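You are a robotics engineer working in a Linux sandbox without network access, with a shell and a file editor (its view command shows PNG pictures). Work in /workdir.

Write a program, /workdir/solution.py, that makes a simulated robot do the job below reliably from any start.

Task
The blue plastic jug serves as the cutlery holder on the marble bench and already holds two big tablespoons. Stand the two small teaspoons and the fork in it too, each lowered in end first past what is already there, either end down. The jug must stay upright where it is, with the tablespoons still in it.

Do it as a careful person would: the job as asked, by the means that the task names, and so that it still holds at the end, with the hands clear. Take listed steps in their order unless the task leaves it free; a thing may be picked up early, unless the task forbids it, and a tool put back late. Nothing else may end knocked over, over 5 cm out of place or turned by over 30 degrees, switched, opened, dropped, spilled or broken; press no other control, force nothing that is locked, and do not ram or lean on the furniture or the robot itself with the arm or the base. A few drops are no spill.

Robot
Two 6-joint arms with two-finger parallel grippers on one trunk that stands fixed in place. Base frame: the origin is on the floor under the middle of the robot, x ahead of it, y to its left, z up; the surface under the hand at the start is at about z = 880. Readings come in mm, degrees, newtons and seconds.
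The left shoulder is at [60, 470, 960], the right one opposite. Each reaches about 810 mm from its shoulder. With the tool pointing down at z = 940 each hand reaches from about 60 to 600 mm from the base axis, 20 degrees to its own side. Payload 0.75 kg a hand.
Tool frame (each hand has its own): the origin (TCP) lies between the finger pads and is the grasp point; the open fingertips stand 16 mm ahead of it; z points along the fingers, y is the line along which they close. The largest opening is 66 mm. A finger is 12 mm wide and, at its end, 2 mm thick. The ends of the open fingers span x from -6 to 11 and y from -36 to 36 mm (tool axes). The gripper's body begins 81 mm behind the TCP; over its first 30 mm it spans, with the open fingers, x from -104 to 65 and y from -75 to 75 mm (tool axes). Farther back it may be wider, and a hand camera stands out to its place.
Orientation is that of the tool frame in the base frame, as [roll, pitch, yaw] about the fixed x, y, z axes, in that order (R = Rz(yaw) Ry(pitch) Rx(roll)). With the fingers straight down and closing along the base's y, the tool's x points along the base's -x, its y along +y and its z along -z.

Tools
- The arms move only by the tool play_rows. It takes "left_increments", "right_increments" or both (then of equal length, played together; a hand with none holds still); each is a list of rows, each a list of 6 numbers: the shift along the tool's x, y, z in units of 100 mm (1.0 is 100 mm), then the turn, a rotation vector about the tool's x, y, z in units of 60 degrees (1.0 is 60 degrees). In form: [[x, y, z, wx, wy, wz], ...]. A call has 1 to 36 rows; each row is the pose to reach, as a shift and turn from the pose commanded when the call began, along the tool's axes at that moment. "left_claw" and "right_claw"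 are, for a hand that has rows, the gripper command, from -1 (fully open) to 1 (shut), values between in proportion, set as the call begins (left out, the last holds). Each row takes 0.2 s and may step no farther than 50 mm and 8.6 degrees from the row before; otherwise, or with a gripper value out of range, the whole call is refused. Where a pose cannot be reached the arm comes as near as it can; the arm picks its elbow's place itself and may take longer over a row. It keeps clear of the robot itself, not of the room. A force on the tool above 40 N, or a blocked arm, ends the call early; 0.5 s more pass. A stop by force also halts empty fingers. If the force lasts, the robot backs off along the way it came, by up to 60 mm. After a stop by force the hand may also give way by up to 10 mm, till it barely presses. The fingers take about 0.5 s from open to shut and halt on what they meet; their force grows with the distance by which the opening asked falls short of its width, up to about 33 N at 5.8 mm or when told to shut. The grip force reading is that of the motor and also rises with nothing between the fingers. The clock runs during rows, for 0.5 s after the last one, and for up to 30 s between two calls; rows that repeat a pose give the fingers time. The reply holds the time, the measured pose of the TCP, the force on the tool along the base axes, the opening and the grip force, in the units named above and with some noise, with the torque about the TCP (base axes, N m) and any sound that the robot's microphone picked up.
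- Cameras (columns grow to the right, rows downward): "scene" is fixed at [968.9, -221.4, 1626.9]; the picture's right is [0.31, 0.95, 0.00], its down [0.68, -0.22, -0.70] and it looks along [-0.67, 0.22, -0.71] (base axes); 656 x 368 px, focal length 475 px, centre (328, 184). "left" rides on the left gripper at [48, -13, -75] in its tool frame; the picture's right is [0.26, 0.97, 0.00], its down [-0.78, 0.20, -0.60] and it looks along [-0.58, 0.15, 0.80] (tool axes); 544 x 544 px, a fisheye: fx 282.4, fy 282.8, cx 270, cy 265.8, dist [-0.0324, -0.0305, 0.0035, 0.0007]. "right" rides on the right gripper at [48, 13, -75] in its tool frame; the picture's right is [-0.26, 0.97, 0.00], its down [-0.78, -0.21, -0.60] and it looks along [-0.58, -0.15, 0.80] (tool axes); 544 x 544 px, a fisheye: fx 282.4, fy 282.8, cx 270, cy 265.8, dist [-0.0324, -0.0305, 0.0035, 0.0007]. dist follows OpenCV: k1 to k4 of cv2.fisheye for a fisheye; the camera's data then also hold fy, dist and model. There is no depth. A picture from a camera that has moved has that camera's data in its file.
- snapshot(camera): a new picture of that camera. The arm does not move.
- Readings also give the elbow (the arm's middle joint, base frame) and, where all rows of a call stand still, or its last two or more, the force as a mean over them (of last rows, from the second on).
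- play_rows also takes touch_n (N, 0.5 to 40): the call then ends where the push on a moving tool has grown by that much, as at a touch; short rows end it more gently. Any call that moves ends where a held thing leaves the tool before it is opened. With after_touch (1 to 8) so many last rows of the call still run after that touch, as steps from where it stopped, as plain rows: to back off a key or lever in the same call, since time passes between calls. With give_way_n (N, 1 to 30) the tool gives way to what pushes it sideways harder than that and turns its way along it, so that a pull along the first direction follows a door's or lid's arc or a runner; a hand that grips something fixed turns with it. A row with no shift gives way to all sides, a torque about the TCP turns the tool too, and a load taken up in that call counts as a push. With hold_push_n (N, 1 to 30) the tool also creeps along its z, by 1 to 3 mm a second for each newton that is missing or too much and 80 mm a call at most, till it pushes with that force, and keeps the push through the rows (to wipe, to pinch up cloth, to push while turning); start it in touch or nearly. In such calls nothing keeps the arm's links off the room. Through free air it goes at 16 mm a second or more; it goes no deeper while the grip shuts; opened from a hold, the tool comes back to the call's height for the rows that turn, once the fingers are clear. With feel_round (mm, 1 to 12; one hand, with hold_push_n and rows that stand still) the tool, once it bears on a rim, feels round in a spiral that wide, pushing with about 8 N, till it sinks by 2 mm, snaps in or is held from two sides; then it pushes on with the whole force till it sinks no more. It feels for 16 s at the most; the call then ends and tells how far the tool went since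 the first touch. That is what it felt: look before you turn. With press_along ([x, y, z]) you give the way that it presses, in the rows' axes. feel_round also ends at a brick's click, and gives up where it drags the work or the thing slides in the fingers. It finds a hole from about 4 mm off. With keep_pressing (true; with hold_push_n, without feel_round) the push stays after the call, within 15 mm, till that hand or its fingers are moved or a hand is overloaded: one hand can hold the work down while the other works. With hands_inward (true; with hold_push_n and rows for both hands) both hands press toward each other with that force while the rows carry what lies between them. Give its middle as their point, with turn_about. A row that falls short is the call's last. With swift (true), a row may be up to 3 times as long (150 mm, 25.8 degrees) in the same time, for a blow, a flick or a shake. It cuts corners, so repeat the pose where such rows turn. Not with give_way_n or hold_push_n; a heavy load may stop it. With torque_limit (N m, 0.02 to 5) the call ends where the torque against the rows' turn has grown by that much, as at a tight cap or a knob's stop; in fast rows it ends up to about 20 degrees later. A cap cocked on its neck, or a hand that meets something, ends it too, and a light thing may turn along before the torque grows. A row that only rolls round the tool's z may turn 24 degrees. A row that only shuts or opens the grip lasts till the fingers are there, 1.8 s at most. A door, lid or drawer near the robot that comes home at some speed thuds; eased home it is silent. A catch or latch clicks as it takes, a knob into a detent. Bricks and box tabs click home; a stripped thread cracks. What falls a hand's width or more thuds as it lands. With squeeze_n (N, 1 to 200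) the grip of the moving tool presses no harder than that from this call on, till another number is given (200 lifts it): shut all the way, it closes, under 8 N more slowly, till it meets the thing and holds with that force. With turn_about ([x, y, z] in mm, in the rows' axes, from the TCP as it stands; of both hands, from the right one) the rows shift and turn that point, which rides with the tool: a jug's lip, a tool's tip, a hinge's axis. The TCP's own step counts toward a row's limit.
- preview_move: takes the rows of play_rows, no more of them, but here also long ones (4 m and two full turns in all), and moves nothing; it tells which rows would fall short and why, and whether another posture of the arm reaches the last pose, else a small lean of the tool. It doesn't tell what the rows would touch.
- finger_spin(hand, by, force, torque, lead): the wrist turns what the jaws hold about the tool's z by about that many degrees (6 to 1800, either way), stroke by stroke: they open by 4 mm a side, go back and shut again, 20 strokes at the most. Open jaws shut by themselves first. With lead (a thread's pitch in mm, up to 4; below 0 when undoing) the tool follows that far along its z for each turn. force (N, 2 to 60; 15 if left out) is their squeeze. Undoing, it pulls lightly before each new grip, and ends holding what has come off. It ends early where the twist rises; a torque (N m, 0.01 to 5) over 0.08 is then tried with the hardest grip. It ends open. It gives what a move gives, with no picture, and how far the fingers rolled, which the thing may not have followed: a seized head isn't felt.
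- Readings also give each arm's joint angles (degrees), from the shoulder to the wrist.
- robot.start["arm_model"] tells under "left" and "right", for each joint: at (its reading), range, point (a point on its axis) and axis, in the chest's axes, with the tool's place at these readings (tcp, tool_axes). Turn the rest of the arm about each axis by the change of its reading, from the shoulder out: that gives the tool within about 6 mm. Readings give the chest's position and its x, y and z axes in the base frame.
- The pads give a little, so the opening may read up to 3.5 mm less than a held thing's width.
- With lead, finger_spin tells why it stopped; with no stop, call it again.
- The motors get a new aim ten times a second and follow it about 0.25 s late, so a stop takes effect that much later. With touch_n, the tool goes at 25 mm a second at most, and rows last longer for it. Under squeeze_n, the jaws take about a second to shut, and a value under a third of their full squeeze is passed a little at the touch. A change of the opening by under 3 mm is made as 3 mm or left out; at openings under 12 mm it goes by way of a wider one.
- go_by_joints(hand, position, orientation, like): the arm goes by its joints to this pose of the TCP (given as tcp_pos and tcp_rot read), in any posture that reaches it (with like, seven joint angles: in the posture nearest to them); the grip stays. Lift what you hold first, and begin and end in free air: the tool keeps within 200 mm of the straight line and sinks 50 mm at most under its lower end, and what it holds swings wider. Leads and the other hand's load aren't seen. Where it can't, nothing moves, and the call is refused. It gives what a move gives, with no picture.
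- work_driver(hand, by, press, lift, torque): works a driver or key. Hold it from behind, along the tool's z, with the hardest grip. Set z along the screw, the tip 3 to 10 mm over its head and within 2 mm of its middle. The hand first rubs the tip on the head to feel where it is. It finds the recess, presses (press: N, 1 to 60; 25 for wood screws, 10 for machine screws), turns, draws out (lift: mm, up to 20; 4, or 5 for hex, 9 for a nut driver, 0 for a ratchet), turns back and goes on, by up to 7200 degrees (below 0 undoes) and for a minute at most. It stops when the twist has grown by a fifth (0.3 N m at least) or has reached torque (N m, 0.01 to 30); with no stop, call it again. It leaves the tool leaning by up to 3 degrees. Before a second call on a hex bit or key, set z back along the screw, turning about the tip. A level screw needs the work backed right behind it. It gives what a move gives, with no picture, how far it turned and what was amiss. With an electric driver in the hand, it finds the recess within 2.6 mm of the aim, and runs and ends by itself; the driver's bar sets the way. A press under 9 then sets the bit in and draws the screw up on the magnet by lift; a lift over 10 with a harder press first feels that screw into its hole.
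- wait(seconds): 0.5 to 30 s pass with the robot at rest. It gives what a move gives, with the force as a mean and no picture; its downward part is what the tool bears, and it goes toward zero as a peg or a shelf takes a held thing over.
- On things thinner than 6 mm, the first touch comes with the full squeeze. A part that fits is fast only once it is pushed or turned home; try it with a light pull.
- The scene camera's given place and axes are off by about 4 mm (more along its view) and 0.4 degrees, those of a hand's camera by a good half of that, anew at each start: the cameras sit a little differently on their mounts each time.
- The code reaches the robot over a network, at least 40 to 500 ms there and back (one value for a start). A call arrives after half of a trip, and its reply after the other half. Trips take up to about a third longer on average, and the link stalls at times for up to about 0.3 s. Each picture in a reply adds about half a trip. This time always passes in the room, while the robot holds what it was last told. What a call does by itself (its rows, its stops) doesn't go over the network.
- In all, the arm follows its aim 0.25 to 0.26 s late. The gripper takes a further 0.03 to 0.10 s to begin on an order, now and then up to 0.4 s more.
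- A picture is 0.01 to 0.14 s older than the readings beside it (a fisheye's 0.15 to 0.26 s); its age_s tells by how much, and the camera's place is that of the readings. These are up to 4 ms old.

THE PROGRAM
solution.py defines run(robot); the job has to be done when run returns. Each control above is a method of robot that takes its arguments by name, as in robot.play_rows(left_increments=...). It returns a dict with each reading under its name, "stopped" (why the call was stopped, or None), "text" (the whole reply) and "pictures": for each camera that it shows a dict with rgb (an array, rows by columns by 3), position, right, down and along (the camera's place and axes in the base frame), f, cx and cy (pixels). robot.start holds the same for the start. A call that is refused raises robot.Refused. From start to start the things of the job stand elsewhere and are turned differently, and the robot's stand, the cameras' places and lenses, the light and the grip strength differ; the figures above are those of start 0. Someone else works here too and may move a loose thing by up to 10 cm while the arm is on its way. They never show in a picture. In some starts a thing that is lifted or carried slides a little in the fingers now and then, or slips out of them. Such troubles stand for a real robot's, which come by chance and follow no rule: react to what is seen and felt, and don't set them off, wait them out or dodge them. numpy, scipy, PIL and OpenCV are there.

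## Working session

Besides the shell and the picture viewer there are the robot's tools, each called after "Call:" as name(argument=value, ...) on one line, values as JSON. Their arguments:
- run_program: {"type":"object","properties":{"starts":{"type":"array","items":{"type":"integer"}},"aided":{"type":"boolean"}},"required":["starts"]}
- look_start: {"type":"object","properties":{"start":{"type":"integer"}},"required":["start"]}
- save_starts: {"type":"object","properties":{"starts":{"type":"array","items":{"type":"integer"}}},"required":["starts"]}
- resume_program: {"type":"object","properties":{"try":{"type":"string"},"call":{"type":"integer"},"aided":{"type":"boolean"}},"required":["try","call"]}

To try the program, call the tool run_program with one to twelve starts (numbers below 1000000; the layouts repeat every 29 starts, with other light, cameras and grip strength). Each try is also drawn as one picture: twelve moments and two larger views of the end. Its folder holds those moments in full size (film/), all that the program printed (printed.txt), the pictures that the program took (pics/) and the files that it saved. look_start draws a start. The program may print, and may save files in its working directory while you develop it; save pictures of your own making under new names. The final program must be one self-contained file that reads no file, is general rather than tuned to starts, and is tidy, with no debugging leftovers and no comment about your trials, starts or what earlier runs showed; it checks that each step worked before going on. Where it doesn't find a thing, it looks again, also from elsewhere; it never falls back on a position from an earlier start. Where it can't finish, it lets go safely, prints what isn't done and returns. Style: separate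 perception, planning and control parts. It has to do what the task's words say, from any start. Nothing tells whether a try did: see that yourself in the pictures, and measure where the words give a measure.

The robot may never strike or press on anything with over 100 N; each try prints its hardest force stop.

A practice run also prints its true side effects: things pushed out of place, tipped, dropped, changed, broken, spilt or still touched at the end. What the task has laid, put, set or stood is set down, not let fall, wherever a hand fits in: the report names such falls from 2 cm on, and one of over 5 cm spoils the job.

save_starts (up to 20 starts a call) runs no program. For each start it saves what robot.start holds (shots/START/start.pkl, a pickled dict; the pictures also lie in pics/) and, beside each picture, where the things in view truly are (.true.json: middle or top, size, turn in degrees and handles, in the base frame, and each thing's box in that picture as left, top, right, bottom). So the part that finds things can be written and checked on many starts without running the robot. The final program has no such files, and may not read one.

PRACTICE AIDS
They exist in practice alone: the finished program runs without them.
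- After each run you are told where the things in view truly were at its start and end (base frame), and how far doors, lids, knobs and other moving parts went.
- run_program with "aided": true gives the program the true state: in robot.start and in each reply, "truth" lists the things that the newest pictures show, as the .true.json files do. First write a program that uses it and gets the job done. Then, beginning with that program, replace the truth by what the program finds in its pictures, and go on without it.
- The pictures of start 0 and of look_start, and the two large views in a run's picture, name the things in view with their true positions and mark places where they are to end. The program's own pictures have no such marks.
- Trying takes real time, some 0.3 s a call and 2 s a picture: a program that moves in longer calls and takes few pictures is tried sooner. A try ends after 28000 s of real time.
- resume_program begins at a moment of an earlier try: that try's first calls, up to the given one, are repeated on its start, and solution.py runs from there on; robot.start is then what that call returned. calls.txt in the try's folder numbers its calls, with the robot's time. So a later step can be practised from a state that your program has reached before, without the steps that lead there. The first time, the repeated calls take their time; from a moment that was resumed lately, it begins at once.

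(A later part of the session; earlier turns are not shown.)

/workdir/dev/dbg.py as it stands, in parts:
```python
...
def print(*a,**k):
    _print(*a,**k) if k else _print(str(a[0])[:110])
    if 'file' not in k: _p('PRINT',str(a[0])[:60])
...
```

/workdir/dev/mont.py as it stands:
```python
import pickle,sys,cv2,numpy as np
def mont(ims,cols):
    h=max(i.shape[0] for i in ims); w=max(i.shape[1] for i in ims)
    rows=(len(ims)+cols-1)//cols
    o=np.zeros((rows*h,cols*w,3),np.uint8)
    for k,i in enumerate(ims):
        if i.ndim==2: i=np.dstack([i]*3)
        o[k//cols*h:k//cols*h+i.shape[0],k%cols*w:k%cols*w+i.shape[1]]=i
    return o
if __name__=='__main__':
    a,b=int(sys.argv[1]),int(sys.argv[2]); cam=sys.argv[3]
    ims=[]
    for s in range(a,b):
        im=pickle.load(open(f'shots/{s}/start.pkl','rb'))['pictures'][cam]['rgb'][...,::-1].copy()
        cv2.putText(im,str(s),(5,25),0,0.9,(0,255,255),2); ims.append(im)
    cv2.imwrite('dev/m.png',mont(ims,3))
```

```bash
cd /workdir; cat src/g_route.py src/h_grasp.py
```

```text
def joint_path(kinematics, corners, step):
    """Joint vectors along straight legs in joint space, `step` mm or a few degrees apart."""
    path = []
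    for start, goal in zip(corners, corners[1:]):
        trace = kinematics.pose(np.linspace(start, goal, 33))
        shift = np.linalg.norm(np.diff(trace.position, axis=0), axis=1).max()
        swing = np.linalg.norm(turn_vector(trace.axes[1:] @ transposed(trace.axes[:-1])), axis=1).max()
        count = 32 * max(shift / step, swing / 5.0, np.abs(goal - start).max() / 32 / 7.0)
        path.extend(np.linspace(start, goal, int(count) + 2)[1:] if count > 0.01 else [])
    return np.array(path or [corners[-1]])


def plan_route(body, room, start, goal):
    """Corners of a clear way between two postures that keeps a load over the bench, or None."""
    kinematics = body.kinematics

    def raised(joints):
        pose = kinematics.pose(joints)
        options = np.r_[kinematics.solve(pose.shifted(np.outer([50, 110, 180], UP))),
                        joints - np.outer([12, 26], [0, 1, 0, 0, 0, 0])]
        return [joints, *options[kinematics.slack(options) > 1]]

    def leg(a, b):
        joints = np.linspace(a, b, int(np.abs(b - a).max() / 3) + 3)
        pose = kinematics.pose(joints)
        gap = body.clearance(joints, room.distance)
        trouble = (np.maximum(45 - gap, 0) / 8) ** 2
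        if body.hold is not None:
            load = pose.place(body.hold.at([body.hold.shape.length / 2]))[:, 0]
            trouble += np.maximum(60 - room.to_front_edge(load), 0) / 15
        length = np.linalg.norm(np.diff(pose.position, axis=0), axis=1).sum() + np.abs(b - a).max()
        return np.array([length * (1 + trouble.mean()), gap.min()])

    least = min(15.0, *(body.clearance(np.array([start, goal]), room.distance) - 4))
    firsts, lasts = [(a, leg(start, a)) for a in raised(start)], [(b, leg(b, goal)) for b in raised(goal)]
    routes = []
    for (a, first), (b, last) in product(firsts, lasts):
        costs, gaps = np.transpose([first, leg(a, b), last])
        if gaps.min() >= least:
            routes.append((costs.sum(), [start, a, b, goal]))
    return min(routes, key=lambda route: route[0])[1] if routes else None


def cheapest(costs, check):
    """Cost and index of the best option, or None; `check` gives the part that is dear to work out."""
    order = np.argsort(costs)
    order = order[np.isfinite(costs[order])]
    total = np.full(len(costs), np.inf)
    for first in range(0, len(order), 100):
        batch = order[first:first + 100]
        if costs[batch[0]] > total.min():
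            break
        total[batch] = costs[batch] + check(batch)
    return (total.min(), total.argmin()) if np.isfinite(total).any() else None


def forbid(condition):
    return np.where(condition, np.inf, 0.0)


def largest_step(joints):
    """For each of a stack of joint paths, the most that a joint turns in one step."""
    return np.abs(np.diff(joints, axis=1)).max(axis=(1, 2))


def shortfall(value, wanted, needed):
    """Cost that is 0 from the wanted value on, grows to 1 at the needed one and is endless below."""
    return (np.maximum(wanted - value, 0) / (wanted - needed)) ** 2 + forbid(~(value >= needed))


def plan_look(body, room, start, target, eyes, eye_costs, aim_angles, travel_cost=1 / 150):
    """Cost and joints of the best posture to view a target from one of the given camera places.

    The aim angle is how far from the tool's z, toward the fingers, the target is to show.
    """
    eye, heading, aim = combinations(range(len(eyes)), np.arange(0, 360, 15), aim_angles)
    eye = eye.astype(int)
    sight = (target - eyes) / np.linalg.norm(target - eyes, axis=1, keepdims=True)
    tilt = np.cross(-UP, sight)
    tilt *= np.degrees(1 / np.sinc(np.arccos(np.clip(-sight[:, 2:], -1, 1)) / np.pi))
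    axes = turn(tilt)[eye] @ leaning_tool(heading, -aim)
    joints = body.kinematics.solve(Pose.putting(body.camera, eyes[eye], axes))
    costs = (np.asarray(eye_costs)[eye] + shortfall(body.kinematics.slack(joints), 20, 4)
             + np.nan_to_num(np.abs(joints - start).max(axis=1)) * travel_cost)
    best = cheapest(costs, lambda batch: 2 * shortfall(body.clearance(joints[batch], room.distance), 45, 18))
    return best and (best[0], joints[best[1]])


def plan_bench_look(body, room, start, target):
    """A look down on a place of the bench that the jug does not hide."""
    side, out, height = combinations(np.arange(0, 360, 45), (60, 120, 170), (235, 280))
    eyes = target + np.r_[[235 * UP, 280 * UP], toward(side) * out[:, None] + np.outer(height, UP)]
    costs = (level_distance(eyes, target) / 120) ** 2 + (eyes[:, 2] - BENCH_Z - 235) / 150
    if room.jug is not None:
        rays = target + np.linspace(0.1, 0.8, 15)[:, None, None] * (eyes - target)
        costs += 3 * shortfall(room.jug.distance(rays).min(axis=0), 50, -5)
    return plan_look(body, room, start, target, eyes, costs, (8.0, 18.0))


def plan_jug_look(body, room, start, sideways_cost, travel_cost=1 / 150):
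    """A look into the jug; the cost given is that of a camera 70 mm off its axis."""
    side, out, height = combinations(np.arange(0, 360, 30), (15, 45, 75, 110, 150), (180, 210, 240, 275))
    eyes = room.jug.rim + toward(side) * out[:, None] + np.outer(height, UP)
    costs = sideways_cost * (out / 70) ** 2 + (height - 180) / 250
    return plan_look(body, room, start, room.jug.rim, eyes, costs, (5.0,), travel_cost)


@dataclass(frozen=True)
class Grasp:
    """A pinch by the edges, so far from the handle's end, with the tool leaning along the piece."""
    shape: Shape
    from_end: float
    lean: float
    spin: float = 0.0
    roll: float = 0.0

    def pose(self, centre, heading):
        """The tool's pose with the fingertips on the bench, for a piece that lies there."""
        tip = np.array([np.clip(0.4 * self.lean, -6, 6), 0.0, 16.0])
        at = centre + (self.from_end - self.shape.length / 2) * toward(heading) - PIECE_Z * UP
        return Pose.putting(tip, at, rot_z(heading) @ rot_x(self.roll) @ leaning_tool(self.spin, self.lean))

    def hold(self):
        pose = self.pose(np.array([self.shape.length / 2, 0.0, 2.0]), 0.0)
        return Hold(self, -pose.position @ pose.axes, pose.axes.T)


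def end_grasps(shape):
    """Grasps that leave the piece sticking out ahead of the fingers."""
    return [Grasp(shape, END_GRIP[shape.name], lean) for lean in (48.0, 43.0, 37.0)]


def middle_grasps(shape):
    """Grasps for moving a piece about on the bench, each with a cost for being askew."""
    options = product((0.52, 0.35), (0, 15, -15, 30, -30, 42), (0, 180), (0, 15, -15))
    return [((lean / 35) ** 2 + (0.52 - share) * 5 + abs(roll) / 6, Grasp(shape, share * shape.length, lean, spin, roll))
            for share, lean, spin, roll in options]


def grasp_costs(body, room, grasp, centres, headings, besides):
    """For pieces lying at the given places: the cost of reach, and a function for that of clearance."""
    pose = grasp.pose(centres, headings)
    joints = np.stack([body.kinematics.solve(pose.shifted(height * UP)) for height in (-10, 55, LOOK_HEIGHT)], 1)
    costs = (shortfall(body.kinematics.slack(joints).min(axis=1), 16, 4)
             + shortfall(room.to_front_edge(pose.position), 30, 8)
             + forbid(~(largest_step(joints) < 45)))
    empty = replace(body, opening=GRASP_OPENING, hold=None)

    def clearance_costs(batch):
        low = body.kinematics.solve(pose[batch])
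        way = np.concatenate([low[:, None], joints[batch, 1:]], 1)
        return (3 * shortfall(empty.clearance(way, room.jug.distance).min(axis=1), 30, 5)
                + 4 * shortfall(empty.clearance(way, room.clutter_distance).min(axis=1), 25, -20)
                + 2 * shortfall(empty.clearance(low, partial(room.pieces_distance, besides=besides)), 15, 0))

    return costs, clearance_costs


def grasp_cost(body, room, grasp, piece):
    best = cheapest(*grasp_costs(body, room, grasp, piece.centre[None], np.array([piece.heading]), piece))
    return best[0] if best else np.inf


def free_spots(room, shape, besides):
    """Centres, headings and costs of places where a piece could be laid down."""
    x, y, headings = combinations(*(np.arange(low, high, 30) for low, high in zip(*WORK_AREA)),
                                  np.arange(0, 360, 15))
    centres = np.c_[x, y, np.full(len(x), BENCH_Z + PIECE_Z)]
    spines = centres[:, None] + np.linspace(-0.5, 0.5, 5)[:, None] * shape.length * toward(headings)[:, None]
    gaps = np.min([room.things_distance(spines), room.pieces_distance(spines, besides),
                   room.to_front_edge(spines)], axis=(0, 2))
    costs = shortfall(gaps, 70, 35) + forbid(room.grid.read(room.votes, spines).min(axis=1) < 0.3)
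    if room.jug is not None:
        costs += forbid(level_distance(centres, room.jug.foot) < JUG_HANDLE_REACH)
    free = np.isfinite(costs)
    return centres[free], headings[free], costs[free]


def plan_spot(room, piece, uses):
    """Cost and place of the best free spot near a piece that suits all the given (body, grasp) pairs."""
    centres, headings, costs = free_spots(room, piece.shape, piece)
    if not len(costs):
        return None
    costs = costs + level_distance(centres, piece.centre) / 300 + np.abs(wrap(headings - piece.heading)) / 360
    parts = [grasp_costs(body, room, grasp, centres, headings, piece) for body, grasp in uses]
    best = cheapest(costs + 2 * sum(reach for reach, _ in parts),
                    lambda batch: sum(check(batch) for _, check in parts))
    return best and (best[0], Piece(piece.shape, centres[best[1]], headings[best[1]]))


@dataclass
class Placing:
    """How a held piece goes into the jug; the fields may be stacks.

    Its foot comes straight down to a place over the jug's foot.  The tool ends with the given
    axes; higher up it is swung from them, which spares the arm some reach.
    """
    foot: np.ndarray
    axes: np.ndarray
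    swing: np.ndarray
    side: float
    cost: float = 0.0

    def pose(self, hold, jug_foot, above):
        share = np.clip((above - 25.0) / (ENTRY_HEIGHT - 25.0), 0, 1)
        return Pose.putting(hold.foot, jug_foot + self.foot + above * UP, turn(share * self.swing) @ self.axes)

    def joints(self, body, jug_foot, above):
        return body.kinematics.solve(self.pose(body.hold, jug_foot, above))

    def resting(self, shape):
        """Points along the piece once its top has tipped against the wall."""
        foot = np.r_[self.foot[:2], JUG_FLOOR]
        rise = min(shape.solid_length, JUG_HEIGHT)
        run = (JUG_RIM_RADIUS - 5) * toward(self.side) - foot * [1, 1, 0] + rise * UP
        along = np.linspace(0, shape.solid_length, 60)[:, None] * run / np.linalg.norm(run)
        return np.concatenate([foot + along[:count] + across * toward(self.side + 90)
                               for across, count in ((0, 60), (-9, 16), (9, 16))])


def plan_placing(body, room, hold):
    """The best way to lower the piece head first, leaning so that its top will tip to a free wall."""
    side, radius, lean, spin, back, around = combinations(
        np.arange(0, 360, 10), (20, 26, 31), (6, 9), (-50, -25, 0, 25, 50), (0, 16, 30), (-30, 0, 30))
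    piece_axes = turn(toward(side + 90) * lean[:, None]) @ rot_z(side + spin + 180) @ rot_y(90)
    outward = heading_of(room.jug.foot - body.kinematics.shoulder)
    options = Placing(toward(side) * radius[:, None] + (JUG_FLOOR + RELEASE_GAP) * UP, piece_axes @ hold.axes.T,
                      np.outer(back, toward(outward - 90)) + np.outer(around, UP), side)
    poses = [options.pose(hold, room.jug.foot, above) for above in (0, 25, 50, 80, 115, ENTRY_HEIGHT)]
    joints = np.stack([body.kinematics.solve(pose) for pose in poses], 1)
    costs = (shortfall(body.kinematics.slack(joints).min(axis=1), 14, 3) + (spin / 45) ** 2 + (31 - radius) / 25
             + (9 - lean) / 10 + (back / 40) ** 2 + (around / 60) ** 2 + forbid(~(largest_step(joints) < 35)))
    empty, piece = replace(body, opening=RELEASE_OPENING, hold=None), hold.balls()

    def clearance_costs(batch):
        gaps = empty.gaps(joints[batch], room.jug.distance).min(axis=1)
        load = room.jug.distance(np.stack([pose[batch].place(piece[:, :3]) for pose in poses], 1)) - piece[:, 3]
        return (2 * shortfall(gaps[:, :FINGERTIP_BALLS].min(axis=1), 12, 1)
                + 5 * shortfall(gaps[:, FINGERTIP_BALLS:].min(axis=1), 18, 2)
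                + 4 * shortfall(load.min(axis=(1, 2)), 9, -6)
                + 4 * shortfall(empty.clearance(joints[batch, 0], room.clutter_distance), 20, -20))

    best = cheapest(costs, clearance_costs)
    return best and Placing(options.foot[best[1]], options.axes[best[1]], options.swing[best[1]], side[best[1]], best[0])


@dataclass
class Move:
    """What to do next with a piece: take it this way, and lay it on a spot or, with none, put it in the jug."""
    cost: float
    hand: str
    grasp: Grasp
    spot: Piece = None


def plan_move(bodies, room, piece, restaging_cost):
    """The best move for a piece, or None."""
    placings = {(hand, grasp): plan_placing(body, room, grasp.hold())
                for hand, body in bodies.items() for grasp in end_grasps(piece.shape)}
    placings = {key: placing.cost for key, placing in placings.items() if placing}
    moves = [Move(cost + grasp_cost(bodies[hand], room, grasp, piece), hand, grasp)
             for (hand, grasp), cost in placings.items()]
    if placings and min(move.cost for move in moves) > min(placings.values()) + restaging_cost:
        finals = {hand: grasp for hand, grasp in sorted(placings, key=placings.get, reverse=True)}
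        for hand, body in bodies.items():
            takes = [(cost + grasp_cost(body, room, grasp, piece), grasp) for cost, grasp in middle_grasps(piece.shape)]
            for (cost, grasp), final in product(sorted(takes, key=lambda take: take[0])[:5], finals.items()):
                spot = np.isfinite(cost) and plan_spot(room, piece, [(body, grasp), (bodies[final[0]], final[1])])
                if spot:
                    moves.append(Move(cost + spot[0] + placings[final] + restaging_cost, hand, grasp, spot[1]))
    return min((move for move in moves if np.isfinite(move.cost)), key=lambda move: move.cost, default=None)
```

```bash
cd /workdir; cat src/m_control.py src/p_job.py; cat dev/dbg.py
```

```text
# ----------------------------------------------------------------------------------------------
# Control
# ----------------------------------------------------------------------------------------------

class Setback(Exception):
    """A step did not work; the job can go on from a fresh look."""


class Arm:
    """Moves one arm along joint paths, aiming ahead of each joint by the lag that its friction causes."""

    def __init__(self, robot, hand):
        self.robot, self.hand, self.reading = robot, hand, robot.start
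        self.kinematics = Kinematics(robot.start, hand)
        camera = (robot.start["pictures"][hand]["position"] - self.pose.position) @ self.pose.axes
        self.body = Body(self.kinematics, camera)
        self.rest_joints = self.kinematics.solve(Pose(self.kinematics.shoulder + [230, 0, 200], leaning_tool(0, 0)))
        self.aim = self.joints
        self.lag = np.outer([-1, 1], [0.3, 0.95, 0.6, 0.3, 0.35, 0.3])

    @property
    def pose(self):
        axes = Rotation.from_euler("xyz", self.reading[self.hand + "_tcp_rot"], degrees=True).as_matrix()
        return Pose(np.array(self.reading[self.hand + "_tcp_pos"], float), axes)

    @property
    def joints(self):
        return np.delete(np.array(self.reading[self.hand + "_joint angles"], float), 2)

    @property
    def width(self):
        return self.reading[self.hand + "_gripper_width"]

    def look(self):
        return View(self.robot.snapshot(camera=self.hand)["pictures"][self.hand], self.pose, self.width)

    def reset_aim(self):
        """Make the commanded pose known again by commanding the one that the arm has."""
        self.aim = self.joints
        pose = self.kinematics.pose(self.aim)
        try:
            self.reading = self.robot.go_by_joints(
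                hand=self.hand, position=pose.position.tolist(),
                orientation=Rotation.from_matrix(pose.axes).as_euler("xyz", degrees=True).tolist(),
                like=list(self.reading[self.hand + "_joint angles"]))
        except self.robot.Refused:
            self.aim = self.joints

    def rear_up(self):
        """Lift the hand from wherever it starts by leaning the whole arm back."""
        self.follow(joint_path(self.kinematics, [self.joints, self.joints - [0, 12, 0, 0, 0, 0]], 30.0), free=False)
        self.reset_aim()

    def follow(self, path, free=True):
        """Play a joint path; in free air, what is left of the error corrects the lag."""
        if not (self.kinematics.slack(path) > -MIN_WRIST_BEND / 2).all():
            raise Setback(f"the {self.hand} arm cannot reach that far")
        ahead, stretch, aims = self.aim - self.joints, np.zeros(6), []
        for joints, step in zip(path, np.diff(np.vstack([self.joints, path]), axis=0)):
            ahead = np.where(np.abs(step) > 0.03, np.where(step > 0, self.lag[1], self.lag[0]), ahead)
            stretch = np.where(step * stretch < 0, step, stretch + step)
            aims.append(joints + ahead)
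        self._play(np.array(aims + aims[-1:]))
        if free:
            for joint in np.flatnonzero(np.abs(stretch) > 1.5):
                self.lag[int(stretch[joint] > 0), joint] = np.clip((self.aim - self.joints)[joint], -2.5, 2.5)

    def _play(self, aims):
        while len(aims):
            start, poses = self.kinematics.pose(self.aim), self.kinematics.pose(aims[:36])
            swings = turn_vector(start.axes.T @ poses.axes)
            count = np.argmax(np.r_[np.linalg.norm(swings, axis=1), 180] > 120)
            rows = np.c_[(poses.position - start.position) @ start.axes / 100, swings / 60][:count]
            self.aim, aims = aims[count - 1], aims[count:]
            self._send(rows.tolist())

    def _send(self, rows, **more):
        self.reading = self.robot.play_rows(**{self.hand + "_increments": rows}, **more)
        trouble = self.reading["stopped"] or next((key for key in self.reading if "out of reach" in key), None)
        if trouble:
            self.reset_aim()
            raise Setback(f"the {self.hand} arm stopped: {trouble}")

    def go(self, goal, room):
        corners = plan_route(self.body, room, self.joints, goal)
        if corners is None:
            raise Setback(f"there is no clear way for the {self.hand} arm")
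        self.follow(joint_path(self.kinematics, corners, 32.0 if self.body.hold is None else 24.0))

    def slide(self, pose, step=12.0, free=True):
        """Move the tool straight to a pose."""
        self.follow(self.kinematics.line(self.kinematics.pose(self.joints), pose, step), free)

    def settle(self, pose, within=2.0):
        """Work off what is left of the way to a pose in free air."""
        for _ in range(2):
            if np.linalg.norm(self.pose.position - pose.position) > within:
                self.slide(pose, 4.0)

    def touch_down(self, pose):
        """Lower the tool to a pose and past it, a little at a time, until the bench holds it back."""
        self.slide(pose.shifted(8 * UP), 5.0, free=False)
        for height in np.arange(5.5, -12, -2.5):
            before = self.pose.position[2]
            self.slide(pose.shifted(height * UP), 5.0, free=False)
            if before - self.pose.position[2] < 1.0 and self.pose.position[2] > pose.position[2] + height + 1.0:
                return

    def grip(self, opening, rows=4):
        self._send([[0.0] * 6] * rows, **{self.hand + "_claw": 1 - 2 * opening / FULL_OPENING})
        self.body.opening = opening or self.width

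    def let_go(self):
        self.grip(RELEASE_OPENING, rows=5)
        self.body.hold = None

    def holds(self):
        return self.body.hold is not None and 2.5 < self.width < 16.0

    def check_hold(self):
        if not self.holds():
            raise Setback(f"the {self.body.hold.shape.name} is not in the fingers")

    def held_piece(self):
        """The held piece as if it lay on the bench right under the hand."""
        hold, pose = self.body.hold, self.pose
        return Piece(hold.shape, np.r_[pose.position[:2], BENCH_Z + PIECE_Z], heading_of(pose.axes @ hold.axes[:, 0]))


# ----------------------------------------------------------------------------------------------
# The job
# ----------------------------------------------------------------------------------------------

class Job:
    MAX_MOVES = 18

    def __init__(self, robot):
        self.robot = robot
        self.arms = {hand: Arm(robot, hand) for hand in ("left", "right")}
        self.room = Room()
        self.wanted = [TEASPOON, TEASPOON, FORK]
        self.hints = []
        self.parked = set()
        self.restaged = 0

    # Looking

    def park(self, *hands):
        for hand in set(hands or self.arms) - self.parked:
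            arm = self.arms[hand]
            arm.go(arm.rest_joints, self.room)
            self.parked.add(hand)

    def use(self, hand):
        """The arm to work with, once the other one is out of its way."""
        self.park(*(set(self.arms) - {hand}))
        self.parked.discard(hand)
        return self.arms[hand]

    def look(self, plan):
        """A view from whichever arm has the better plan for it, or None if neither has one."""
        plans = [(found[0] + 0.5 * (hand in self.parked), hand, found[1]) for hand, arm in self.arms.items()
                 if (found := plan(replace(arm.body, opening=FULL_OPENING), self.room, arm.joints))]
        if not plans:
            return None
        _, hand, joints = min(plans, key=lambda found: found[0])
        arm = self.use(hand)
        arm.go(joints, self.room)
        if arm.body.opening < FULL_OPENING:
            arm.grip(FULL_OPENING)
        view = arm.look()
        self.room.take_in(view)
        return view

    def look_at_scene(self):
        """Find the jug, the bare bench and likely pieces with the fixed camera."""
        self.park()
        view = View(self.robot.snapshot(camera="scene")["pictures"]["scene"])
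        self.room.note_jug(find_jug(view))
        self.room.take_in(view)
        self.hints = [piece for piece in find_pieces(view, *REACHED_AREA) if self.room.may_hold(piece)]

    def look_into_jug(self):
        """Find the rim and which sectors the handle and the tall things take up."""
        for sideways_cost in (1.0, 0.1):
            view = self.room.jug and self.look(partial(plan_jug_look, sideways_cost=sideways_cost))
            rim = view and fit_rim(view, self.room.jug.rim, 120)
            if rim:
                self.room.note_jug(np.r_[rim.centre[:2], BENCH_Z])
                self.room.jug.set_sectors(stem_sectors(view, rim), handle_sectors(view, rim))
                return
            self.look_at_scene()
            for target in self.room.sweep():
                if self.room.jug is None and (view := self.look(partial(plan_bench_look, target=target))):
                    self.room.note_jug(find_jug(view))
        raise Setback("the jug's rim was not found")

    def look_for_pieces(self, target):
        """Look down on a place and bring the list of pieces around it up to date."""
        view = self.look(partial(plan_bench_look, target=target))
        seen = [] if view is None else find_pieces(view, target - 210, target + 210)
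        seen = [piece for piece in seen if piece.score > SURE_SCORE and self.room.may_hold(piece)]
        self.room.note_pieces(seen, target)
        return seen

    def search(self, shape, everywhere):
        """A piece of this shape, just seen from close by; None if there is none."""
        known = [piece.centre for piece in self.room.pieces if piece.shape is shape]
        hinted = [hint.centre for hint in self.hints if hint.shape is shape and hint.score > 0.35][:4]
        visited = []
        for target in known + hinted + (self.room.sweep() if everywhere else []):
            if any(level_distance(target, place) < 60 for place in visited):
                continue
            for _ in range(2):
                visited.append(target)
                seen = [piece for piece in self.look_for_pieces(target) if piece.shape is shape]
                if not seen:
                    break
                piece = min(seen, key=lambda piece: level_distance(piece.centre, target))
                if level_distance(piece.centre, target) < 90:
                    return piece
                target = piece.centre
        return None

    # Handling

    def take(self, arm, piece, grasp):
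        """Come down on the piece, correcting by the hand's camera, pinch it and lift it."""
        arm.grip(GRASP_OPENING, rows=1)
        above = grasp.pose(piece.centre, piece.heading).shifted(LOOK_HEIGHT * UP)
        arm.go(arm.kinematics.solve(above), self.room)
        score, fit = track_piece(arm.look(), piece, above.axes[:, 1])
        if score < 0.42 or level_distance(fit.centre, piece.centre) > 45:
            raise Setback(f"the {piece.shape.name} is not where it was")

        def aim(height):
            return grasp.pose(fit.centre, fit.heading).untwisted(fit.twist).shifted(height * UP)

        arm.slide(aim(50), 16.0)
        view = arm.look()
        if outline_score(piece.shape, fit.add(view, view.grey, (14.0, 8.0, 4.0, 2.5, 2.0))) < 0.25:
            raise Setback(f"the {piece.shape.name} was lost from view")
        arm.slide(aim(20))
        arm.settle(aim(18))
        arm.touch_down(aim(0))
        arm.grip(0.0, rows=6)
        self.room.note_pieces([], piece.centre, within=1.0)
        arm.body.hold = grasp.hold()
        arm.slide(aim(45), 8.0, free=False)
        arm.check_hold()

    def lay_down(self, arm, spot):
        """Set what the arm holds down on the bench and leave it."""
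        pose = arm.body.hold.grasp.pose(spot.centre, spot.heading)
        arm.go(arm.kinematics.solve(pose.shifted(45 * UP)), self.room)
        arm.check_hold()
        arm.slide(pose.shifted(18 * UP), 8.0)
        arm.touch_down(pose)
        arm.let_go()
        self.room.note_pieces([spot], spot.centre, within=1.0)
        arm.slide(pose.shifted(60 * UP), free=False)

    def stand_in_jug(self, arm):
        """Lower what the arm holds to the jug's floor, steering by the rim, and leave it there."""
        jug, hold = self.room.jug, arm.body.hold
        placing = plan_placing(arm.body, self.room, hold)
        look = placing and plan_jug_look(arm.body, self.room, placing.joints(arm.body, jug.foot, ENTRY_HEIGHT),
                                         sideways_cost=0.1, travel_cost=1 / 15)
        if not look:
            raise Setback(f"there is no way into the jug for the {hold.shape.name}")
        arm.go(look[1], self.room)
        rim = fit_rim(arm.look(), jug.rim, 30)
        if rim is None:
            raise Setback("the jug is not where it was")
        foot = rim.centre - JUG_HEIGHT * UP
        arm.go(placing.joints(arm.body, foot, ENTRY_HEIGHT), self.room)
        arm.check_hold()

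        def move(start, stop):
            heights = np.linspace(start, stop, int(abs(stop - start) / 9) + 2)[1:]
            arm.follow(np.array([placing.joints(arm.body, foot, above) for above in heights]), free=stop > 0)

        arm.settle(placing.pose(hold, foot, ENTRY_HEIGHT), within=4.0)
        move(ENTRY_HEIGHT, 18)
        rim = fit_rim(arm.look(), foot + JUG_HEIGHT * UP, 20)
        if rim is not None:
            foot = rim.centre - JUG_HEIGHT * UP
        arm.settle(placing.pose(hold, foot, 14))
        move(14, 0)
        arm.check_hold()
        arm.let_go()
        self.wanted.remove(hold.shape)
        jug.add(placing.resting(hold.shape))
        arm.follow(np.array([arm.kinematics.solve(placing.pose(hold, foot, above)) for above in range(10, 100, 10)]),
                   free=False)

    def recover(self):
        """Put down whatever is still held and take a fresh look."""
        for hand, arm in self.arms.items():
            if arm.body.hold is not None:
                held = arm.held_piece()
                spot = arm.holds() and plan_spot(self.room, held, [(arm.body, arm.body.hold.grasp)])
                if spot:
                    self.lay_down(self.use(hand), spot[1])
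                else:
                    arm.let_go()
        self.look_at_scene()
        self.look_into_jug()

    def work_on(self, piece):
        bodies = {hand: arm.body for hand, arm in self.arms.items()}
        move = plan_move(bodies, self.room, piece, restaging_cost=3.0 * (1 + self.restaged))
        if move is None:
            raise Setback(f"the {piece.shape.name} cannot be taken where it lies")
        arm = self.use(move.hand)
        self.take(arm, piece, move.grasp)
        if move.spot is None:
            self.stand_in_jug(arm)
            self.restaged = 0
            print(f"A {piece.shape.name} stands in the jug.")
        else:
            self.lay_down(arm, move.spot)
            self.restaged += 1

    def work(self):
        self.room.note_jug(find_jug(View(self.robot.start["pictures"]["scene"])))
        for arm in self.arms.values():
            arm.rear_up()
        troubled = True
        for _ in range(self.MAX_MOVES):
            try:
                if troubled:
                    self.recover()
                    troubled = False
                if not self.wanted:
                    break
                piece = self.search(self.wanted[0], everywhere=True)
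                if piece is None:
                    raise Setback(f"no {self.wanted[0].name} was found")
                self.work_on(piece)
            except Setback as setback:
                print(f"Setback: {setback}.")
                troubled = True
        self.park()


def run(robot):
    Job(robot).work()


# ---- development wrappers (never part of the final file) ----
import pickle, time, traceback
np.set_printoptions(suppress=True, precision=1, linewidth=220)
_L=[]; _F=open('trace.txt','w'); _T={'truth':None,'t':0}
def _p(*a):
    print(f"[{_T['t']:5.0f}]",*a,file=_F,flush=True)
class _Robot:
    def __init__(s,r): s.r=r; s.start=r.start; s.Refused=r.Refused; s.n=0
    def __getattr__(s,k):
        def f(**kw):
            o=getattr(s.r,k)(**kw); s.n+=1; _T['t']=o.get('time_s',_T['t'])
            if o.get('truth') is not None: _T['truth']=o['truth']
            x=[(a,o[a]) for a in o if 'sound' in a or 'heard' in a or 'micro' in a]
            if x or o.get('stopped'): _p('  call',s.n,k,'STOP',str(o.get('stopped'))[:90],x)
            if k=='snapshot':
                c=kw['camera']; a=_J.arms.get(c)
                _L.append(dict(n=s.n,cam=c,pic=o['pictures'][c],pose=(a.pose.position,a.pose.axes) if a else None,width=a.width if a else None,q=a.joints if a else None,truth=o.get('truth'),tag=traceback.extract_stack()[-3].name))
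            return o
        return f
def _near(p):
    T=[t for t in _T['truth'] or [] if t['name'] in('teaspoon','fork')]
    return min(T,key=lambda t:np.linalg.norm(np.array(t['centre'])-p),default=None)
def _wrap(owner,name,show):
    g=globals(); f=g[name] if owner is None else getattr(owner,name)
    def w(*a,**k):
        t=time.process_time(); r=f(*a,**k); m=show(r,*a,**k)
        if m is not None: _p(name,m,f'({time.process_time()-t:.1f}s)' if time.process_time()-t>2 else '')
        return r
    if owner is None: g[name]=w
    else: setattr(owner,name,w)
_ps=lambda p:f'{p.shape.name[0]}({p.centre[0]:.0f},{p.centre[1]:.0f},{wrap(p.heading):.0f}){p.score:.2f}'
_wrap(None,'find_pieces',lambda r,*a:f'#{len(_L)-1} '+' '.join(map(_ps,r[:4])))
_wrap(None,'track_piece',lambda r,*a:f'#{len(_L)-1} {r[0]:.2f} {r[1] and r[1].state}')
_wrap(None,'fit_rim',lambda r,v,near,reach:f'#{len(_L)-1} {r and (r.centre,r.centre-near,r.twist)}')
_wrap(None,'plan_move',lambda r,*a,**k:r and f'{r.hand} c{r.cost:.1f} from{r.grasp.from_end:.0f} lean{r.grasp.lean} spin{r.grasp.spin} roll{r.grasp.roll} '+(_ps(r.spot) if r.spot else ''))
_wrap(Jug,'set_sectors',lambda r,s,a,b:None if a.all() else f'stems {SECTORS[a].astype(int).tolist()[::2]} handle {SECTORS[b]}')
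def _held(arm,tag):
    h=arm.body.hold
    if _T['truth'] is None or h is None: return
    _J.robot.snapshot(camera=arm.hand); _L[-1]['tag']=tag
    c=arm.pose.place(h.at([h.shape.solid_length/2]))[0]; d=arm.pose.axes@h.axes[:,0]; t=_near(c)
    _p('   held',tag,'w',arm.width,'model',c,f'tilt{np.degrees(np.arcsin(-d[2])):.0f}','true-model',t and np.array(t['centre'])-c,t and (t['yaw'],t['tilt'],t['foot_top_z']))
def _grip(r,arm,opening,rows=4):
    return f'{arm.hand} {opening} -> {arm.width} F{arm.reading[arm.hand+"_gripper_force"]} at {arm.pose.position} {arm.reading[arm.hand+"_ft_force"]} q{arm.joints.round()}' if rows>4 else None
_wrap(Arm,'grip',_grip)
_wrap(Arm,'touch_down',lambda r,arm,pose:f'err {arm.pose.position-pose.position}')
_wrap(Arm,'slide',lambda r,arm,pose,*a,**k:f'e{arm.pose.position-pose.position} z{arm.pose.position[2]} F{arm.reading[arm.hand+"_ft_force"]}' if traceback.extract_stack()[-3].name=='touch_down' else None)
_ch=Arm.check_hold
def _check(arm): _held(arm,'check'); _ch(arm)
Arm.check_hold=_check
_os=outline_score
def outline_score(sh,sup):
    r=_os(sh,sup)
    if traceback.extract_stack()[-2].name=='take': _p(f'mid #{len(_L)-1} {r:.2f}',traceback.sys._getframe(1).f_locals['fit'].state)
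    return r
_rs=Placing.resting
def _rest(s,sh): _p('placed',s.foot,'side',s.side,'swing',s.swing,f'c{s.cost:.1f}'); return _rs(s,sh)
Placing.resting=_rest
_print=print
def print(*a,**k):
    _print(*a,**k) if k else _print(str(a[0])[:110])
    if 'file' not in k: _p('PRINT',str(a[0])[:60])
def run(robot):
    global _J
    _J=Job(_Robot(robot))
    try: _J.work()
    finally:
        _p('calls',_J.robot.n); pickle.dump(_L,open('log.pkl','wb'))
```

```bash
cd /workdir; ls runs/012_start5 runs/012_start5/film; cat runs/012_start5/trace.txt | cut -c1-260; cat dev/show.py; cat shots/5/pics/*scene*.true.json | head -80
```

```text
runs/012_start5:
calls.txt
film
film.png
log.pkl
pics
printed.txt
solution.py
trace.txt

runs/012_start5/film:
00_0s.png
01_20s.png
02_33s.png
03_52s.png
04_69s.png
05_85s.png
06_108s.png
07_123s.png
08_148s.png
09_178s.png
10_198s.png
11_223s.png
[   11] find_pieces #0 f(401,-222,-87)0.71 t(331,354,-78)0.59 f(657,402,-90)0.51 t(609,290,-180)0.42 (5.2s)
[   20] fit_rim #1 (array([ 294.5,  119.1, 1013.6]), array([-3. , -3.4,  3.6]), array([0., 0., 0.])) 
[   20] set_sectors stems [336, 342, 348] handle [336.] 
[   23] find_pieces #2 t(463,417,15)0.64 t(334,340,-78)0.61 t(194,435,-90)0.31 t(194,345,90)0.21 (2.0s)
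[   23] plan_move left c0.8 from16 lean43.0 spin0.0 roll0.0  
[   33] track_piece #3 0.81 [340.5 353.9 885.7 283.8   2.5   0.6  -0. ] 
[   35] mid #4 0.65 [341.9 354.2 882.5 283.4   3.5   0.3  -0.5]
[   39] slide e[-0.  -1.5  0.8] z903.1 F[2.2, 2.1, 7.9] 
[   40] slide e[ 0.3 -1.   0.3] z900.1 F[1.4, -0.1, 7.8] 
[   41] slide e[ 0.8 -0.6  2.4] z899.7 F[-4.1, 0.8, 15.6] 
[   41] touch_down err [ 0.8 -0.6  5.4] 
[   43] grip left 0.0 -> 10.2 F32.5 at [332.3 408.6 899.8] [1.0, 1.4, 11.2] q[ -19.   -1.  140.   56.   62. -132.] 
[   45]    held check w 10.2 model [340.9 356.2 928.7] tilt-3 true-model [-5.9 -5.2 -6.7] (-169.0, 1, [917.0, 927.0])
[   55] fit_rim #6 (array([ 298.2,  116.5, 1016.9]), array([ 3.6, -2.5,  6.9]), array([ 0.6, -0.1,  0. ])) 
[   58]    held check w 10.2 model [ 290.5   79.8 1100. ] tilt84 true-model [  1.5  -3.8 -10. ] (-11.0, 85, [1028.0, 1153.0])
[   62] fit_rim #8 None 
[   64]    held check w 10.2 model [291.3  79.8 957.4] tilt84 true-model [-0.3 -1.8 -9.4] (-12.0, 85, [886.0, 1010.0])
[   66] grip left 19.0 -> 19.0 F0.1 at [ 292.5   87.5 1010.4] [-0.2, 2.4, 4.3] q[ 45.   3. 105.  42.  54. 104.] 
[   66] placed [ -5.4 -30.5   9. ] side 260.0 swing [0. 0. 0.] c0.8
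[   66] set_sectors stems [336, 342, 348] handle [336.] 
[   69] PRINT A teaspoon stands in the jug.
[   75] find_pieces #10 t(471,417,15)0.85 f(581,422,87)0.34 t(516,388,42)0.32 f(477,391,48)0.17 (2.4s)
[   75] plan_move left c1.0 from16 lean43.0 spin0.0 roll0.0  
[   87] track_piece #11 0.52 [460.5 420.9 882.3  15.7   1.1   0.1   0. ] 
[   90] mid #12 0.42 [460.  422.3 880.2  15.6   1.5   0.8  -0.1]
[   93] slide e[-0.3 -0.4 -1.1] z898.9 F[0.4, -2.3, 5.4] 
[   94] slide e[-0.2 -0.7 -0.3] z897.2 F[-0.2, -2.7, 5.1] 
[   95] slide e[ 0.  -0.4  1.5] z896.5 F[-0.8, -1.7, 9.4] 
[   95] touch_down err [ 0.  -0.4  4.5] 
[   97] grip left 0.0 -> 10.2 F32.9 at [407.2 409.4 896.3] [-1.3, 2.0, 7.8] q[ 24.  -5. 143. -80.  25. 110.] 
[   99]    held check w 10.2 model [457.6 419.2 923.8] tilt-0 true-model [ 7.4 -2.2  1.2] (-75.0, 1, [921.0, 929.0])
[  110] fit_rim #14 (array([ 295.6,  125.3, 1007.5]), array([ 1.1,  6.2, -2.5]), array([ 0.4, -0.3,  0. ])) 
[  113]    held check w 9.9 model [ 305.4  172.5 1090.2] tilt70 true-model [ 3.6 -0.5 -0.2] (150.0, 82, [1027.0, 1153.0])
[  117] fit_rim #16 (array([ 296.8,  124.8, 1009.9]), array([ 1.2, -0.5,  2.4]), array([ 0.,  0., -0.])) 
[  118]    held check w 9.9 model [315.  157.  950.1] tilt84 true-model [5.  1.  1.9] (149.0, 88, [890.0, 1015.0])
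[  121] grip left 19.0 -> 19.0 F0.0 at [ 310.9  149.9 1003.7] [-2.5, 7.6, -2.4] q[ 67.  24.  76. -33. 104. -54.] 
[  121] placed [15.5 26.8  9. ] side 60.0 swing [-13.3  -8.9   0. ] c1.0
[  121] set_sectors stems [336, 342, 348] handle [336.] 
[  123] PRINT A teaspoon stands in the jug.
[  132] find_pieces #18 f(402,-231,-87)0.86 f(518,-202,45)0.23 t(546,-287,-180)0.23 f(398,-125,93)0.17 (2.3s)
[  132] plan_move right c4.5 from100 lean0 spin0 roll0 f(350,-380,-90)0.00 
[  141] track_piece #19 0.75 [ 406.9 -223.5  879.8  273.4    2.     0.3   -0. ] 
[  144] mid #20 0.69 [ 404.5 -220.9  880.5  274.7    2.7    1.3    0.6]
[  147] slide e[ 0.1 -1.  -0.6] z899.9 F[2.5, 2.6, 6.3] 
[  148] slide e[ 0.1 -0.8 -0.4] z897.6 F[4.3, 1.3, 6.0] 
[  149] slide e[-0.7 -0.3  0.2] z895.7 F[0.3, -1.3, 7.0] 
[  150] slide e[-0.  -0.3  2.8] z895.8 F[3.0, 5.5, 15.3] 
[  150] touch_down err [-0.  -0.3  3.3] 
[  152] grip right 0.0 -> 6.5 F33.3 at [ 405.  -225.1  895.8] [-2.1, -0.9, 11.3] q[ 36.  19.  96.  -3.  65. 124.] 
[  154]    held check w 6.5 model [ 405.7 -222.3  923.3] tilt-3 true-model [-2.7  1.3  2.7] (-177.0, 0, [922.0, 930.0])
[  158]    held check w 6.5 model [ 349.4 -380.6  927.7] tilt0 true-model [-1.4  2.6  2.3] (179.0, 3, [921.0, 938.0])
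[  161] slide e[ 0.3 -0.9  1. ] z905.0 F[2.7, -0.2, 6.0] 
[  162] slide e[ 0.2 -0.6  0.3] z901.8 F[2.5, 0.0, 6.3] 
[  163] slide e[-0.4 -0.1  0.8] z899.8 F[1.6, 1.9, 5.9] 
[  164] slide e[ 0.  -0.3  0.9] z897.4 F[2.3, 1.7, 7.1] 
[  165] slide e[ 0.3 -0.4  1.8] z895.8 F[2.4, 1.6, 12.5] 
[  166] slide e[ 0.9 -0.2  3.8] z895.3 F[1.2, -0.2, 20.1] 
[  166] touch_down err [ 0.9 -0.2 -0.7] 
[  168] grip right 19.0 -> 18.0 F0.0 at [ 353.6 -383.7  895.8] [-3.2, -1.2, 9.6] q[ 16.  -1. 125.   0.  55. 106.] 
[  173] find_pieces #23 f(350,-387,-93)0.92 f(538,-428,93)0.42 f(250,-374,87)0.16 (2.6s)
[  173] plan_move right c1.0 from36 lean37.0 spin0.0 roll0.0  
[  181] track_piece #24 0.82 [ 360.7 -376.4  882.5  268.7    3.7    0.1   -0. ] 
[  183] mid #25 0.71 [ 360.2 -378.   884.7  270.1    2.5    0.9    1. ]
[  187] slide e[1.  0.  0.2] z905.3 F[2.9, 3.6, 6.3] 
[  188] slide e[0.  0.4 0.7] z903.3 F[6.6, 4.6, 10.7] 
[  189] slide e[0.1 0.4 3.1] z903.2 F[2.4, 5.9, 13.8] 
[  189] touch_down err [0.1 0.4 6.1] 
[  191] grip right 0.0 -> 9.2 F32.4 at [ 362.8 -313.2  903.2] [4.4, 3.9, 11.1] q[ 44.  21. 102. -28.  87. 144.] 
[  193]    held check w 9.2 model [ 357.5 -378.6  926.3] tilt-3 true-model [-9.5 -0.4 -8.3] (176.0, 2, [914.0, 922.0])
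[  198] fit_rim #27 (array([ 300.7,  120.1, 1002.9]), array([ 6.2,  1. , -7.1]), array([ 0.9,  0.6, -0. ])) 
[  202]    held check w 9.2 model [ 262.   126.4 1106.3] tilt76 true-model [-5.   8.6 15.7] (-158.0, 108, [1030.0, 1215.0])
[  209] fit_rim #29 None 
[  213]    held check w 9.2 model [268.9 147.5 975.9] tilt84 true-model [-6.9 16.5 14.1] (-155.0, 103, [896.0, 1085.0])
[  214] grip right 19.0 -> 19.0 F0.0 at [ 270.4  138.2 1041.9] [15.4, 27.5, 5.5] q[ 60.  42.  42.  39.  68. 119.] 
[  214] placed [-23.7  19.9   9. ] side 140.0 swing [14.9 -5.9  0. ] c1.0
[  214] set_sectors stems [336, 342, 348] handle [336.] 
[  217] PRINT A fork stands in the jug.
[  223] calls 123
import pickle,sys,cv2,numpy as np,glob
sys.path.insert(0,'/workdir/dev')
from mont import mont
ims=[]; crop=False
for a in sys.argv[1:]:
    if a=='crop': crop=True; continue
    if '_' in a: name=a; log=pickle.load(open(f'/workdir/runs/{a}/log.pkl','rb')); continue
    l=log[int(a)]; im=l['pic']['rgb'][...,::-1].copy()
    if im.shape[1]>544: im=cv2.resize(im,None,fx=400/656,fy=400/656,interpolation=cv2.INTER_AREA)
    elif crop: im=cv2.resize(im[0:300,122:422],(400,400),interpolation=cv2.INTER_CUBIC)
    else: im=cv2.resize(im,(400,400),interpolation=cv2.INTER_AREA)
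    cv2.putText(im,f"{name[4:]} #{a} {l.get('tag','')}",(5,18),0,.5,(0,255,255),1); ims.append(im)
cv2.imwrite('/workdir/dev/m.png',mont(ims,min(4,len(ims))))
{"time_s": 0.0, "things": [{"name": "teaspoon", "centre": [337.0, 351.0, 883.0], "size": [27.0, 124.0, 7.0], "yaw": -167.0, "tilt": 0, "foot_top_z": [880.0, 887.0], "box": [407, 145, 434, 170]}, {"name": "jug", "top": [302.0, 122.0, 884.0], "size": [71.0, 71.0], "yaw": -35.0}, {"name": "teaspoon", "centre": [464.0, 421.0, 883.0], "size": [27.0, 124.0, 7.0], "yaw": -75.0, "tilt": 0, "foot_top_z": [880.0, 887.0], "box": [451, 162, 494, 183]}, {"name": "fork", "centre": [402.0, -221.0, 884.0], "size": [23.0, 192.0, 7.0], "yaw": -177.0, "tilt": 0, "foot_top_z": [880.0, 887.0], "box": [231, 255, 300, 305]}, {"name": "tablespoon", "centre": [337.0, 101.0, 971.0], "size": [39.0, 176.0, 7.0], "yaw": -45.0, "tilt": 95, "foot_top_z": [880.0, 1061.0]}, {"name": "measuring jug", "centre": [322.0, 108.0, 945.0], "size": [165.0, 116.0, 130.0], "yaw": -35.0, "tilt": 0, "foot_top_z": [880.0, 1010.0], "handles": [[382.0, 65.0, 955.0]], "box": [332, 138, 377, 206]}, {"name": "tablespoon", "centre": [331.0, 116.0, 964.0], "size": [39.0, 176.0, 7.0], "yaw": -114.0, "tilt": 117, "foot_top_z": [884.0, 1045.0]}, {"name": "dough ball", "centre": [620.0, 325.0, 909.0], "size": [62.0, 62.0, 35.0], "yaw": 90.0, "tilt": 0, "foot_top_z": [892.0, 927.0], "box": [481, 208, 507, 229]}, {"name": "dough ball", "centre": [620.0, 400.0, 909.0], "size": [62.0, 62.0, 35.0], "yaw": 90.0, "tilt": 0, "foot_top_z": [892.0, 927.0], "box": [500, 194, 526, 215]}, {"name": "coffee cup", "centre": [590.0, 232.0, 906.0], "size": [60.0, 60.0, 52.0], "yaw": 90.0, "tilt": 0, "foot_top_z": [880.0, 932.0], "box": [449, 213, 475, 240]}, {"name": "dough board", "centre":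 [620.0, 400.0, 886.0], "size": [240.0, 100.0, 12.0], "yaw": -90.0, "tilt": 0, "foot_top_z": [880.0, 892.0], "box": [470, 177, 554, 244]}, {"name": "dough ball", "centre": [620.0, 475.0, 909.0], "size": [62.0, 62.0, 35.0], "yaw": 90.0, "tilt": 0, "foot_top_z": [892.0, 927.0], "box": [518, 181, 544, 201]}, {"name": "tea glass", "centre": [590.0, 52.0, 924.0], "size": [56.0, 56.0, 89.0], "yaw": 90.0, "tilt": 0, "foot_top_z": [880.0, 969.0], "box": [398, 242, 423, 280]}, {"name": "arak glass", "centre": [590.0, 132.0, 921.0], "size": [54.0, 54.0, 82.0], "yaw": 90.0, "tilt": 0, "foot_top_z": [880.0, 962.0], "box": [422, 226, 447, 262]}, {"name": "clay dish", "centre": [610.0, -86.0, 899.0], "size": [124.0, 126.0, 39.0], "yaw": 90.0, "tilt": 0, "foot_top_z": [880.0, 919.0], "box": [340, 278, 397, 331]}, {"name": "garlic clove", "centre": [551.0, 647.0, 886.0], "size": [28.0, 16.0, 15.0], "yaw": 154.0, "tilt": 28, "foot_top_z": [872.0, 900.0], "box": [544, 150, 550, 158]}]}
```

View /workdir/runs/012_start5/film.png

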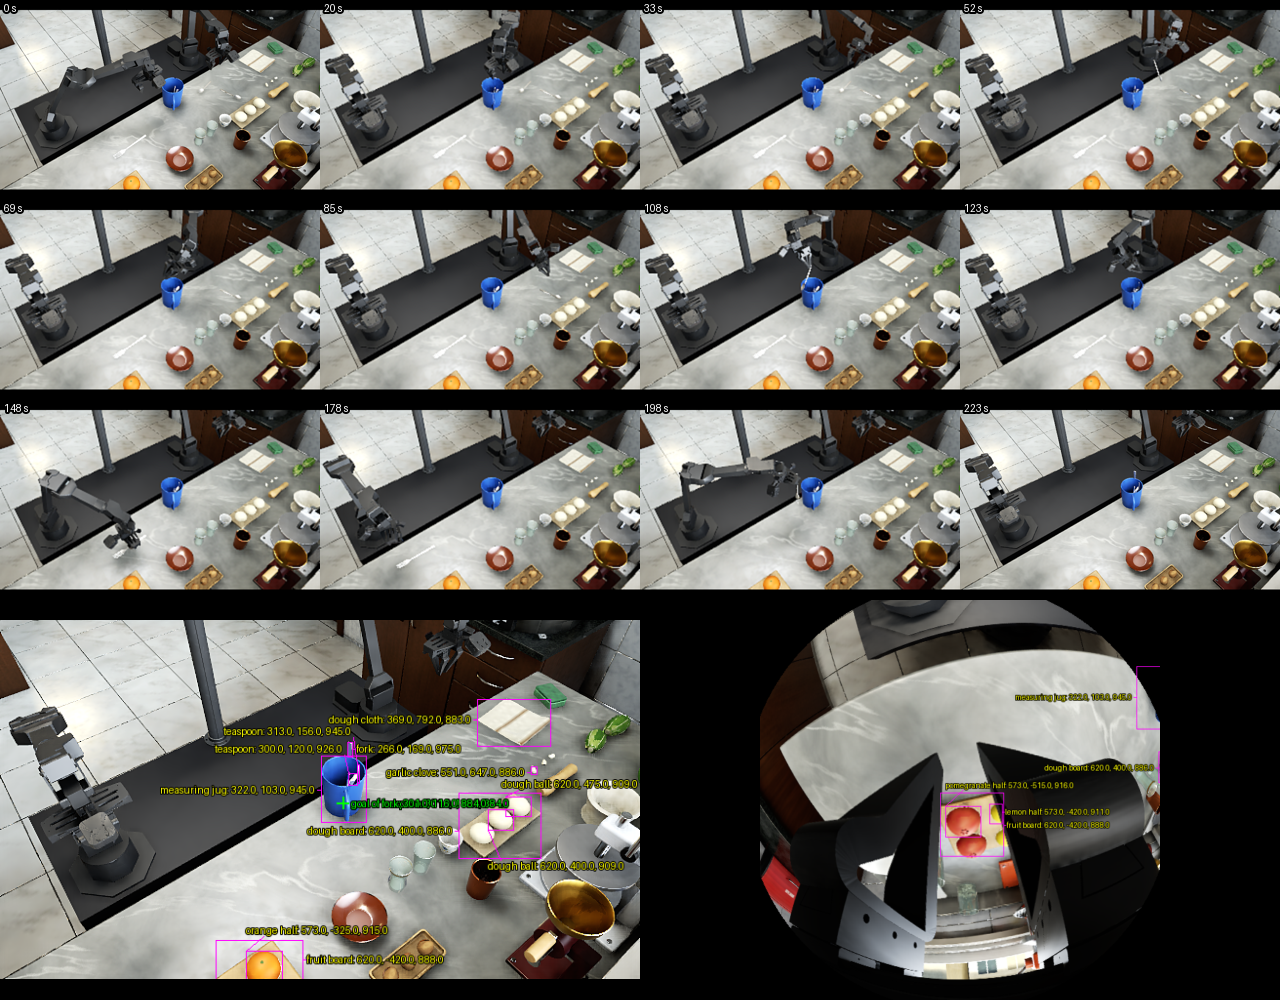

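```bash
cd /workdir; python3 dev/show.py 012_start5 1 6 8 9 14 16 17 27 28 29 30; python3 - <<'E'
import pickle
L=pickle.load(open('runs/012_start5/log.pkl','rb'))
for i,l in enumerate(L):
    T=[(t['name'][:5],t['centre'],t['yaw'],t['tilt'],t['foot_top_z']) for t in l['truth'] or [] if t['name'] in('teaspoon','fork','tablespoon') and t['centre'][2]>915]
    if i in (1,9,14,17,27,30): print(i,l['tag'],T)
E
```

```text
1 look [('table', [337.0, 101.0, 971.0], -45.0, 95, [880.0, 1061.0]), ('table', [331.0, 116.0, 964.0], -114.0, 117, [884.0, 1045.0])]
9 check [('teasp', [291.0, 78.0, 948.0], -12.0, 85, [886.0, 1010.0]), ('table', [336.0, 101.0, 971.0], -40.0, 94, [880.0, 1061.0]), ('table', [329.0, 115.0, 964.0], -111.0, 117, [883.0, 1045.0])]
14 stand_in_jug [('teasp', [298.0, 123.0, 926.0], 7.0, 139, [881.0, 970.0]), ('teasp', [249.0, 52.0, 1054.0], 147.0, 66, [995.0, 1113.0]), ('table', [334.0, 100.0, 971.0], -37.0, 93, [880.0, 1061.0]), ('table', [328.0, 113.0, 964.0], -111.0, 117, [883.0, 1045.0])]
17 check [('teasp', [297.0, 124.0, 926.0], 8.0, 138, [881.0, 970.0]), ('teasp', [320.0, 158.0, 952.0], 149.0, 88, [890.0, 1015.0]), ('table', [328.0, 113.0, 964.0], -111.0, 117, [883.0, 1045.0]), ('table', [334.0, 100.0, 971.0], -37.0, 93, [880.0, 1061.0])]
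27 stand_in_jug [('teasp', [297.0, 124.0, 926.0], 8.0, 138, [881.0, 970.0]), ('teasp', [311.0, 160.0, 945.0], 149.0, 90, [882.0, 1008.0]), ('fork', [297.0, 22.0, 1037.0], -167.0, 85, [940.0, 1133.0]), ('table', [334.0, 100.0, 971.0], -36.0, 93, [880.0, 1061.0]), ('table', [328.0, 113.0, 964.0], -111.0, 117, [883.0, 1045.0])]
30 check [('teasp', [300.0, 120.0, 926.0], 9.0, 138, [881.0, 970.0]), ('teasp', [313.0, 156.0, 945.0], 150.0, 90, [882.0, 1009.0]), ('fork', [262.0, 164.0, 990.0], -155.0, 103, [896.0, 1085.0]), ('table', [330.0, 110.0, 964.0], -110.0, 117, [883.0, 1045.0]), ('table', [337.0, 97.0, 971.0], -36.0, 93, [880.0, 1061.0])]
```

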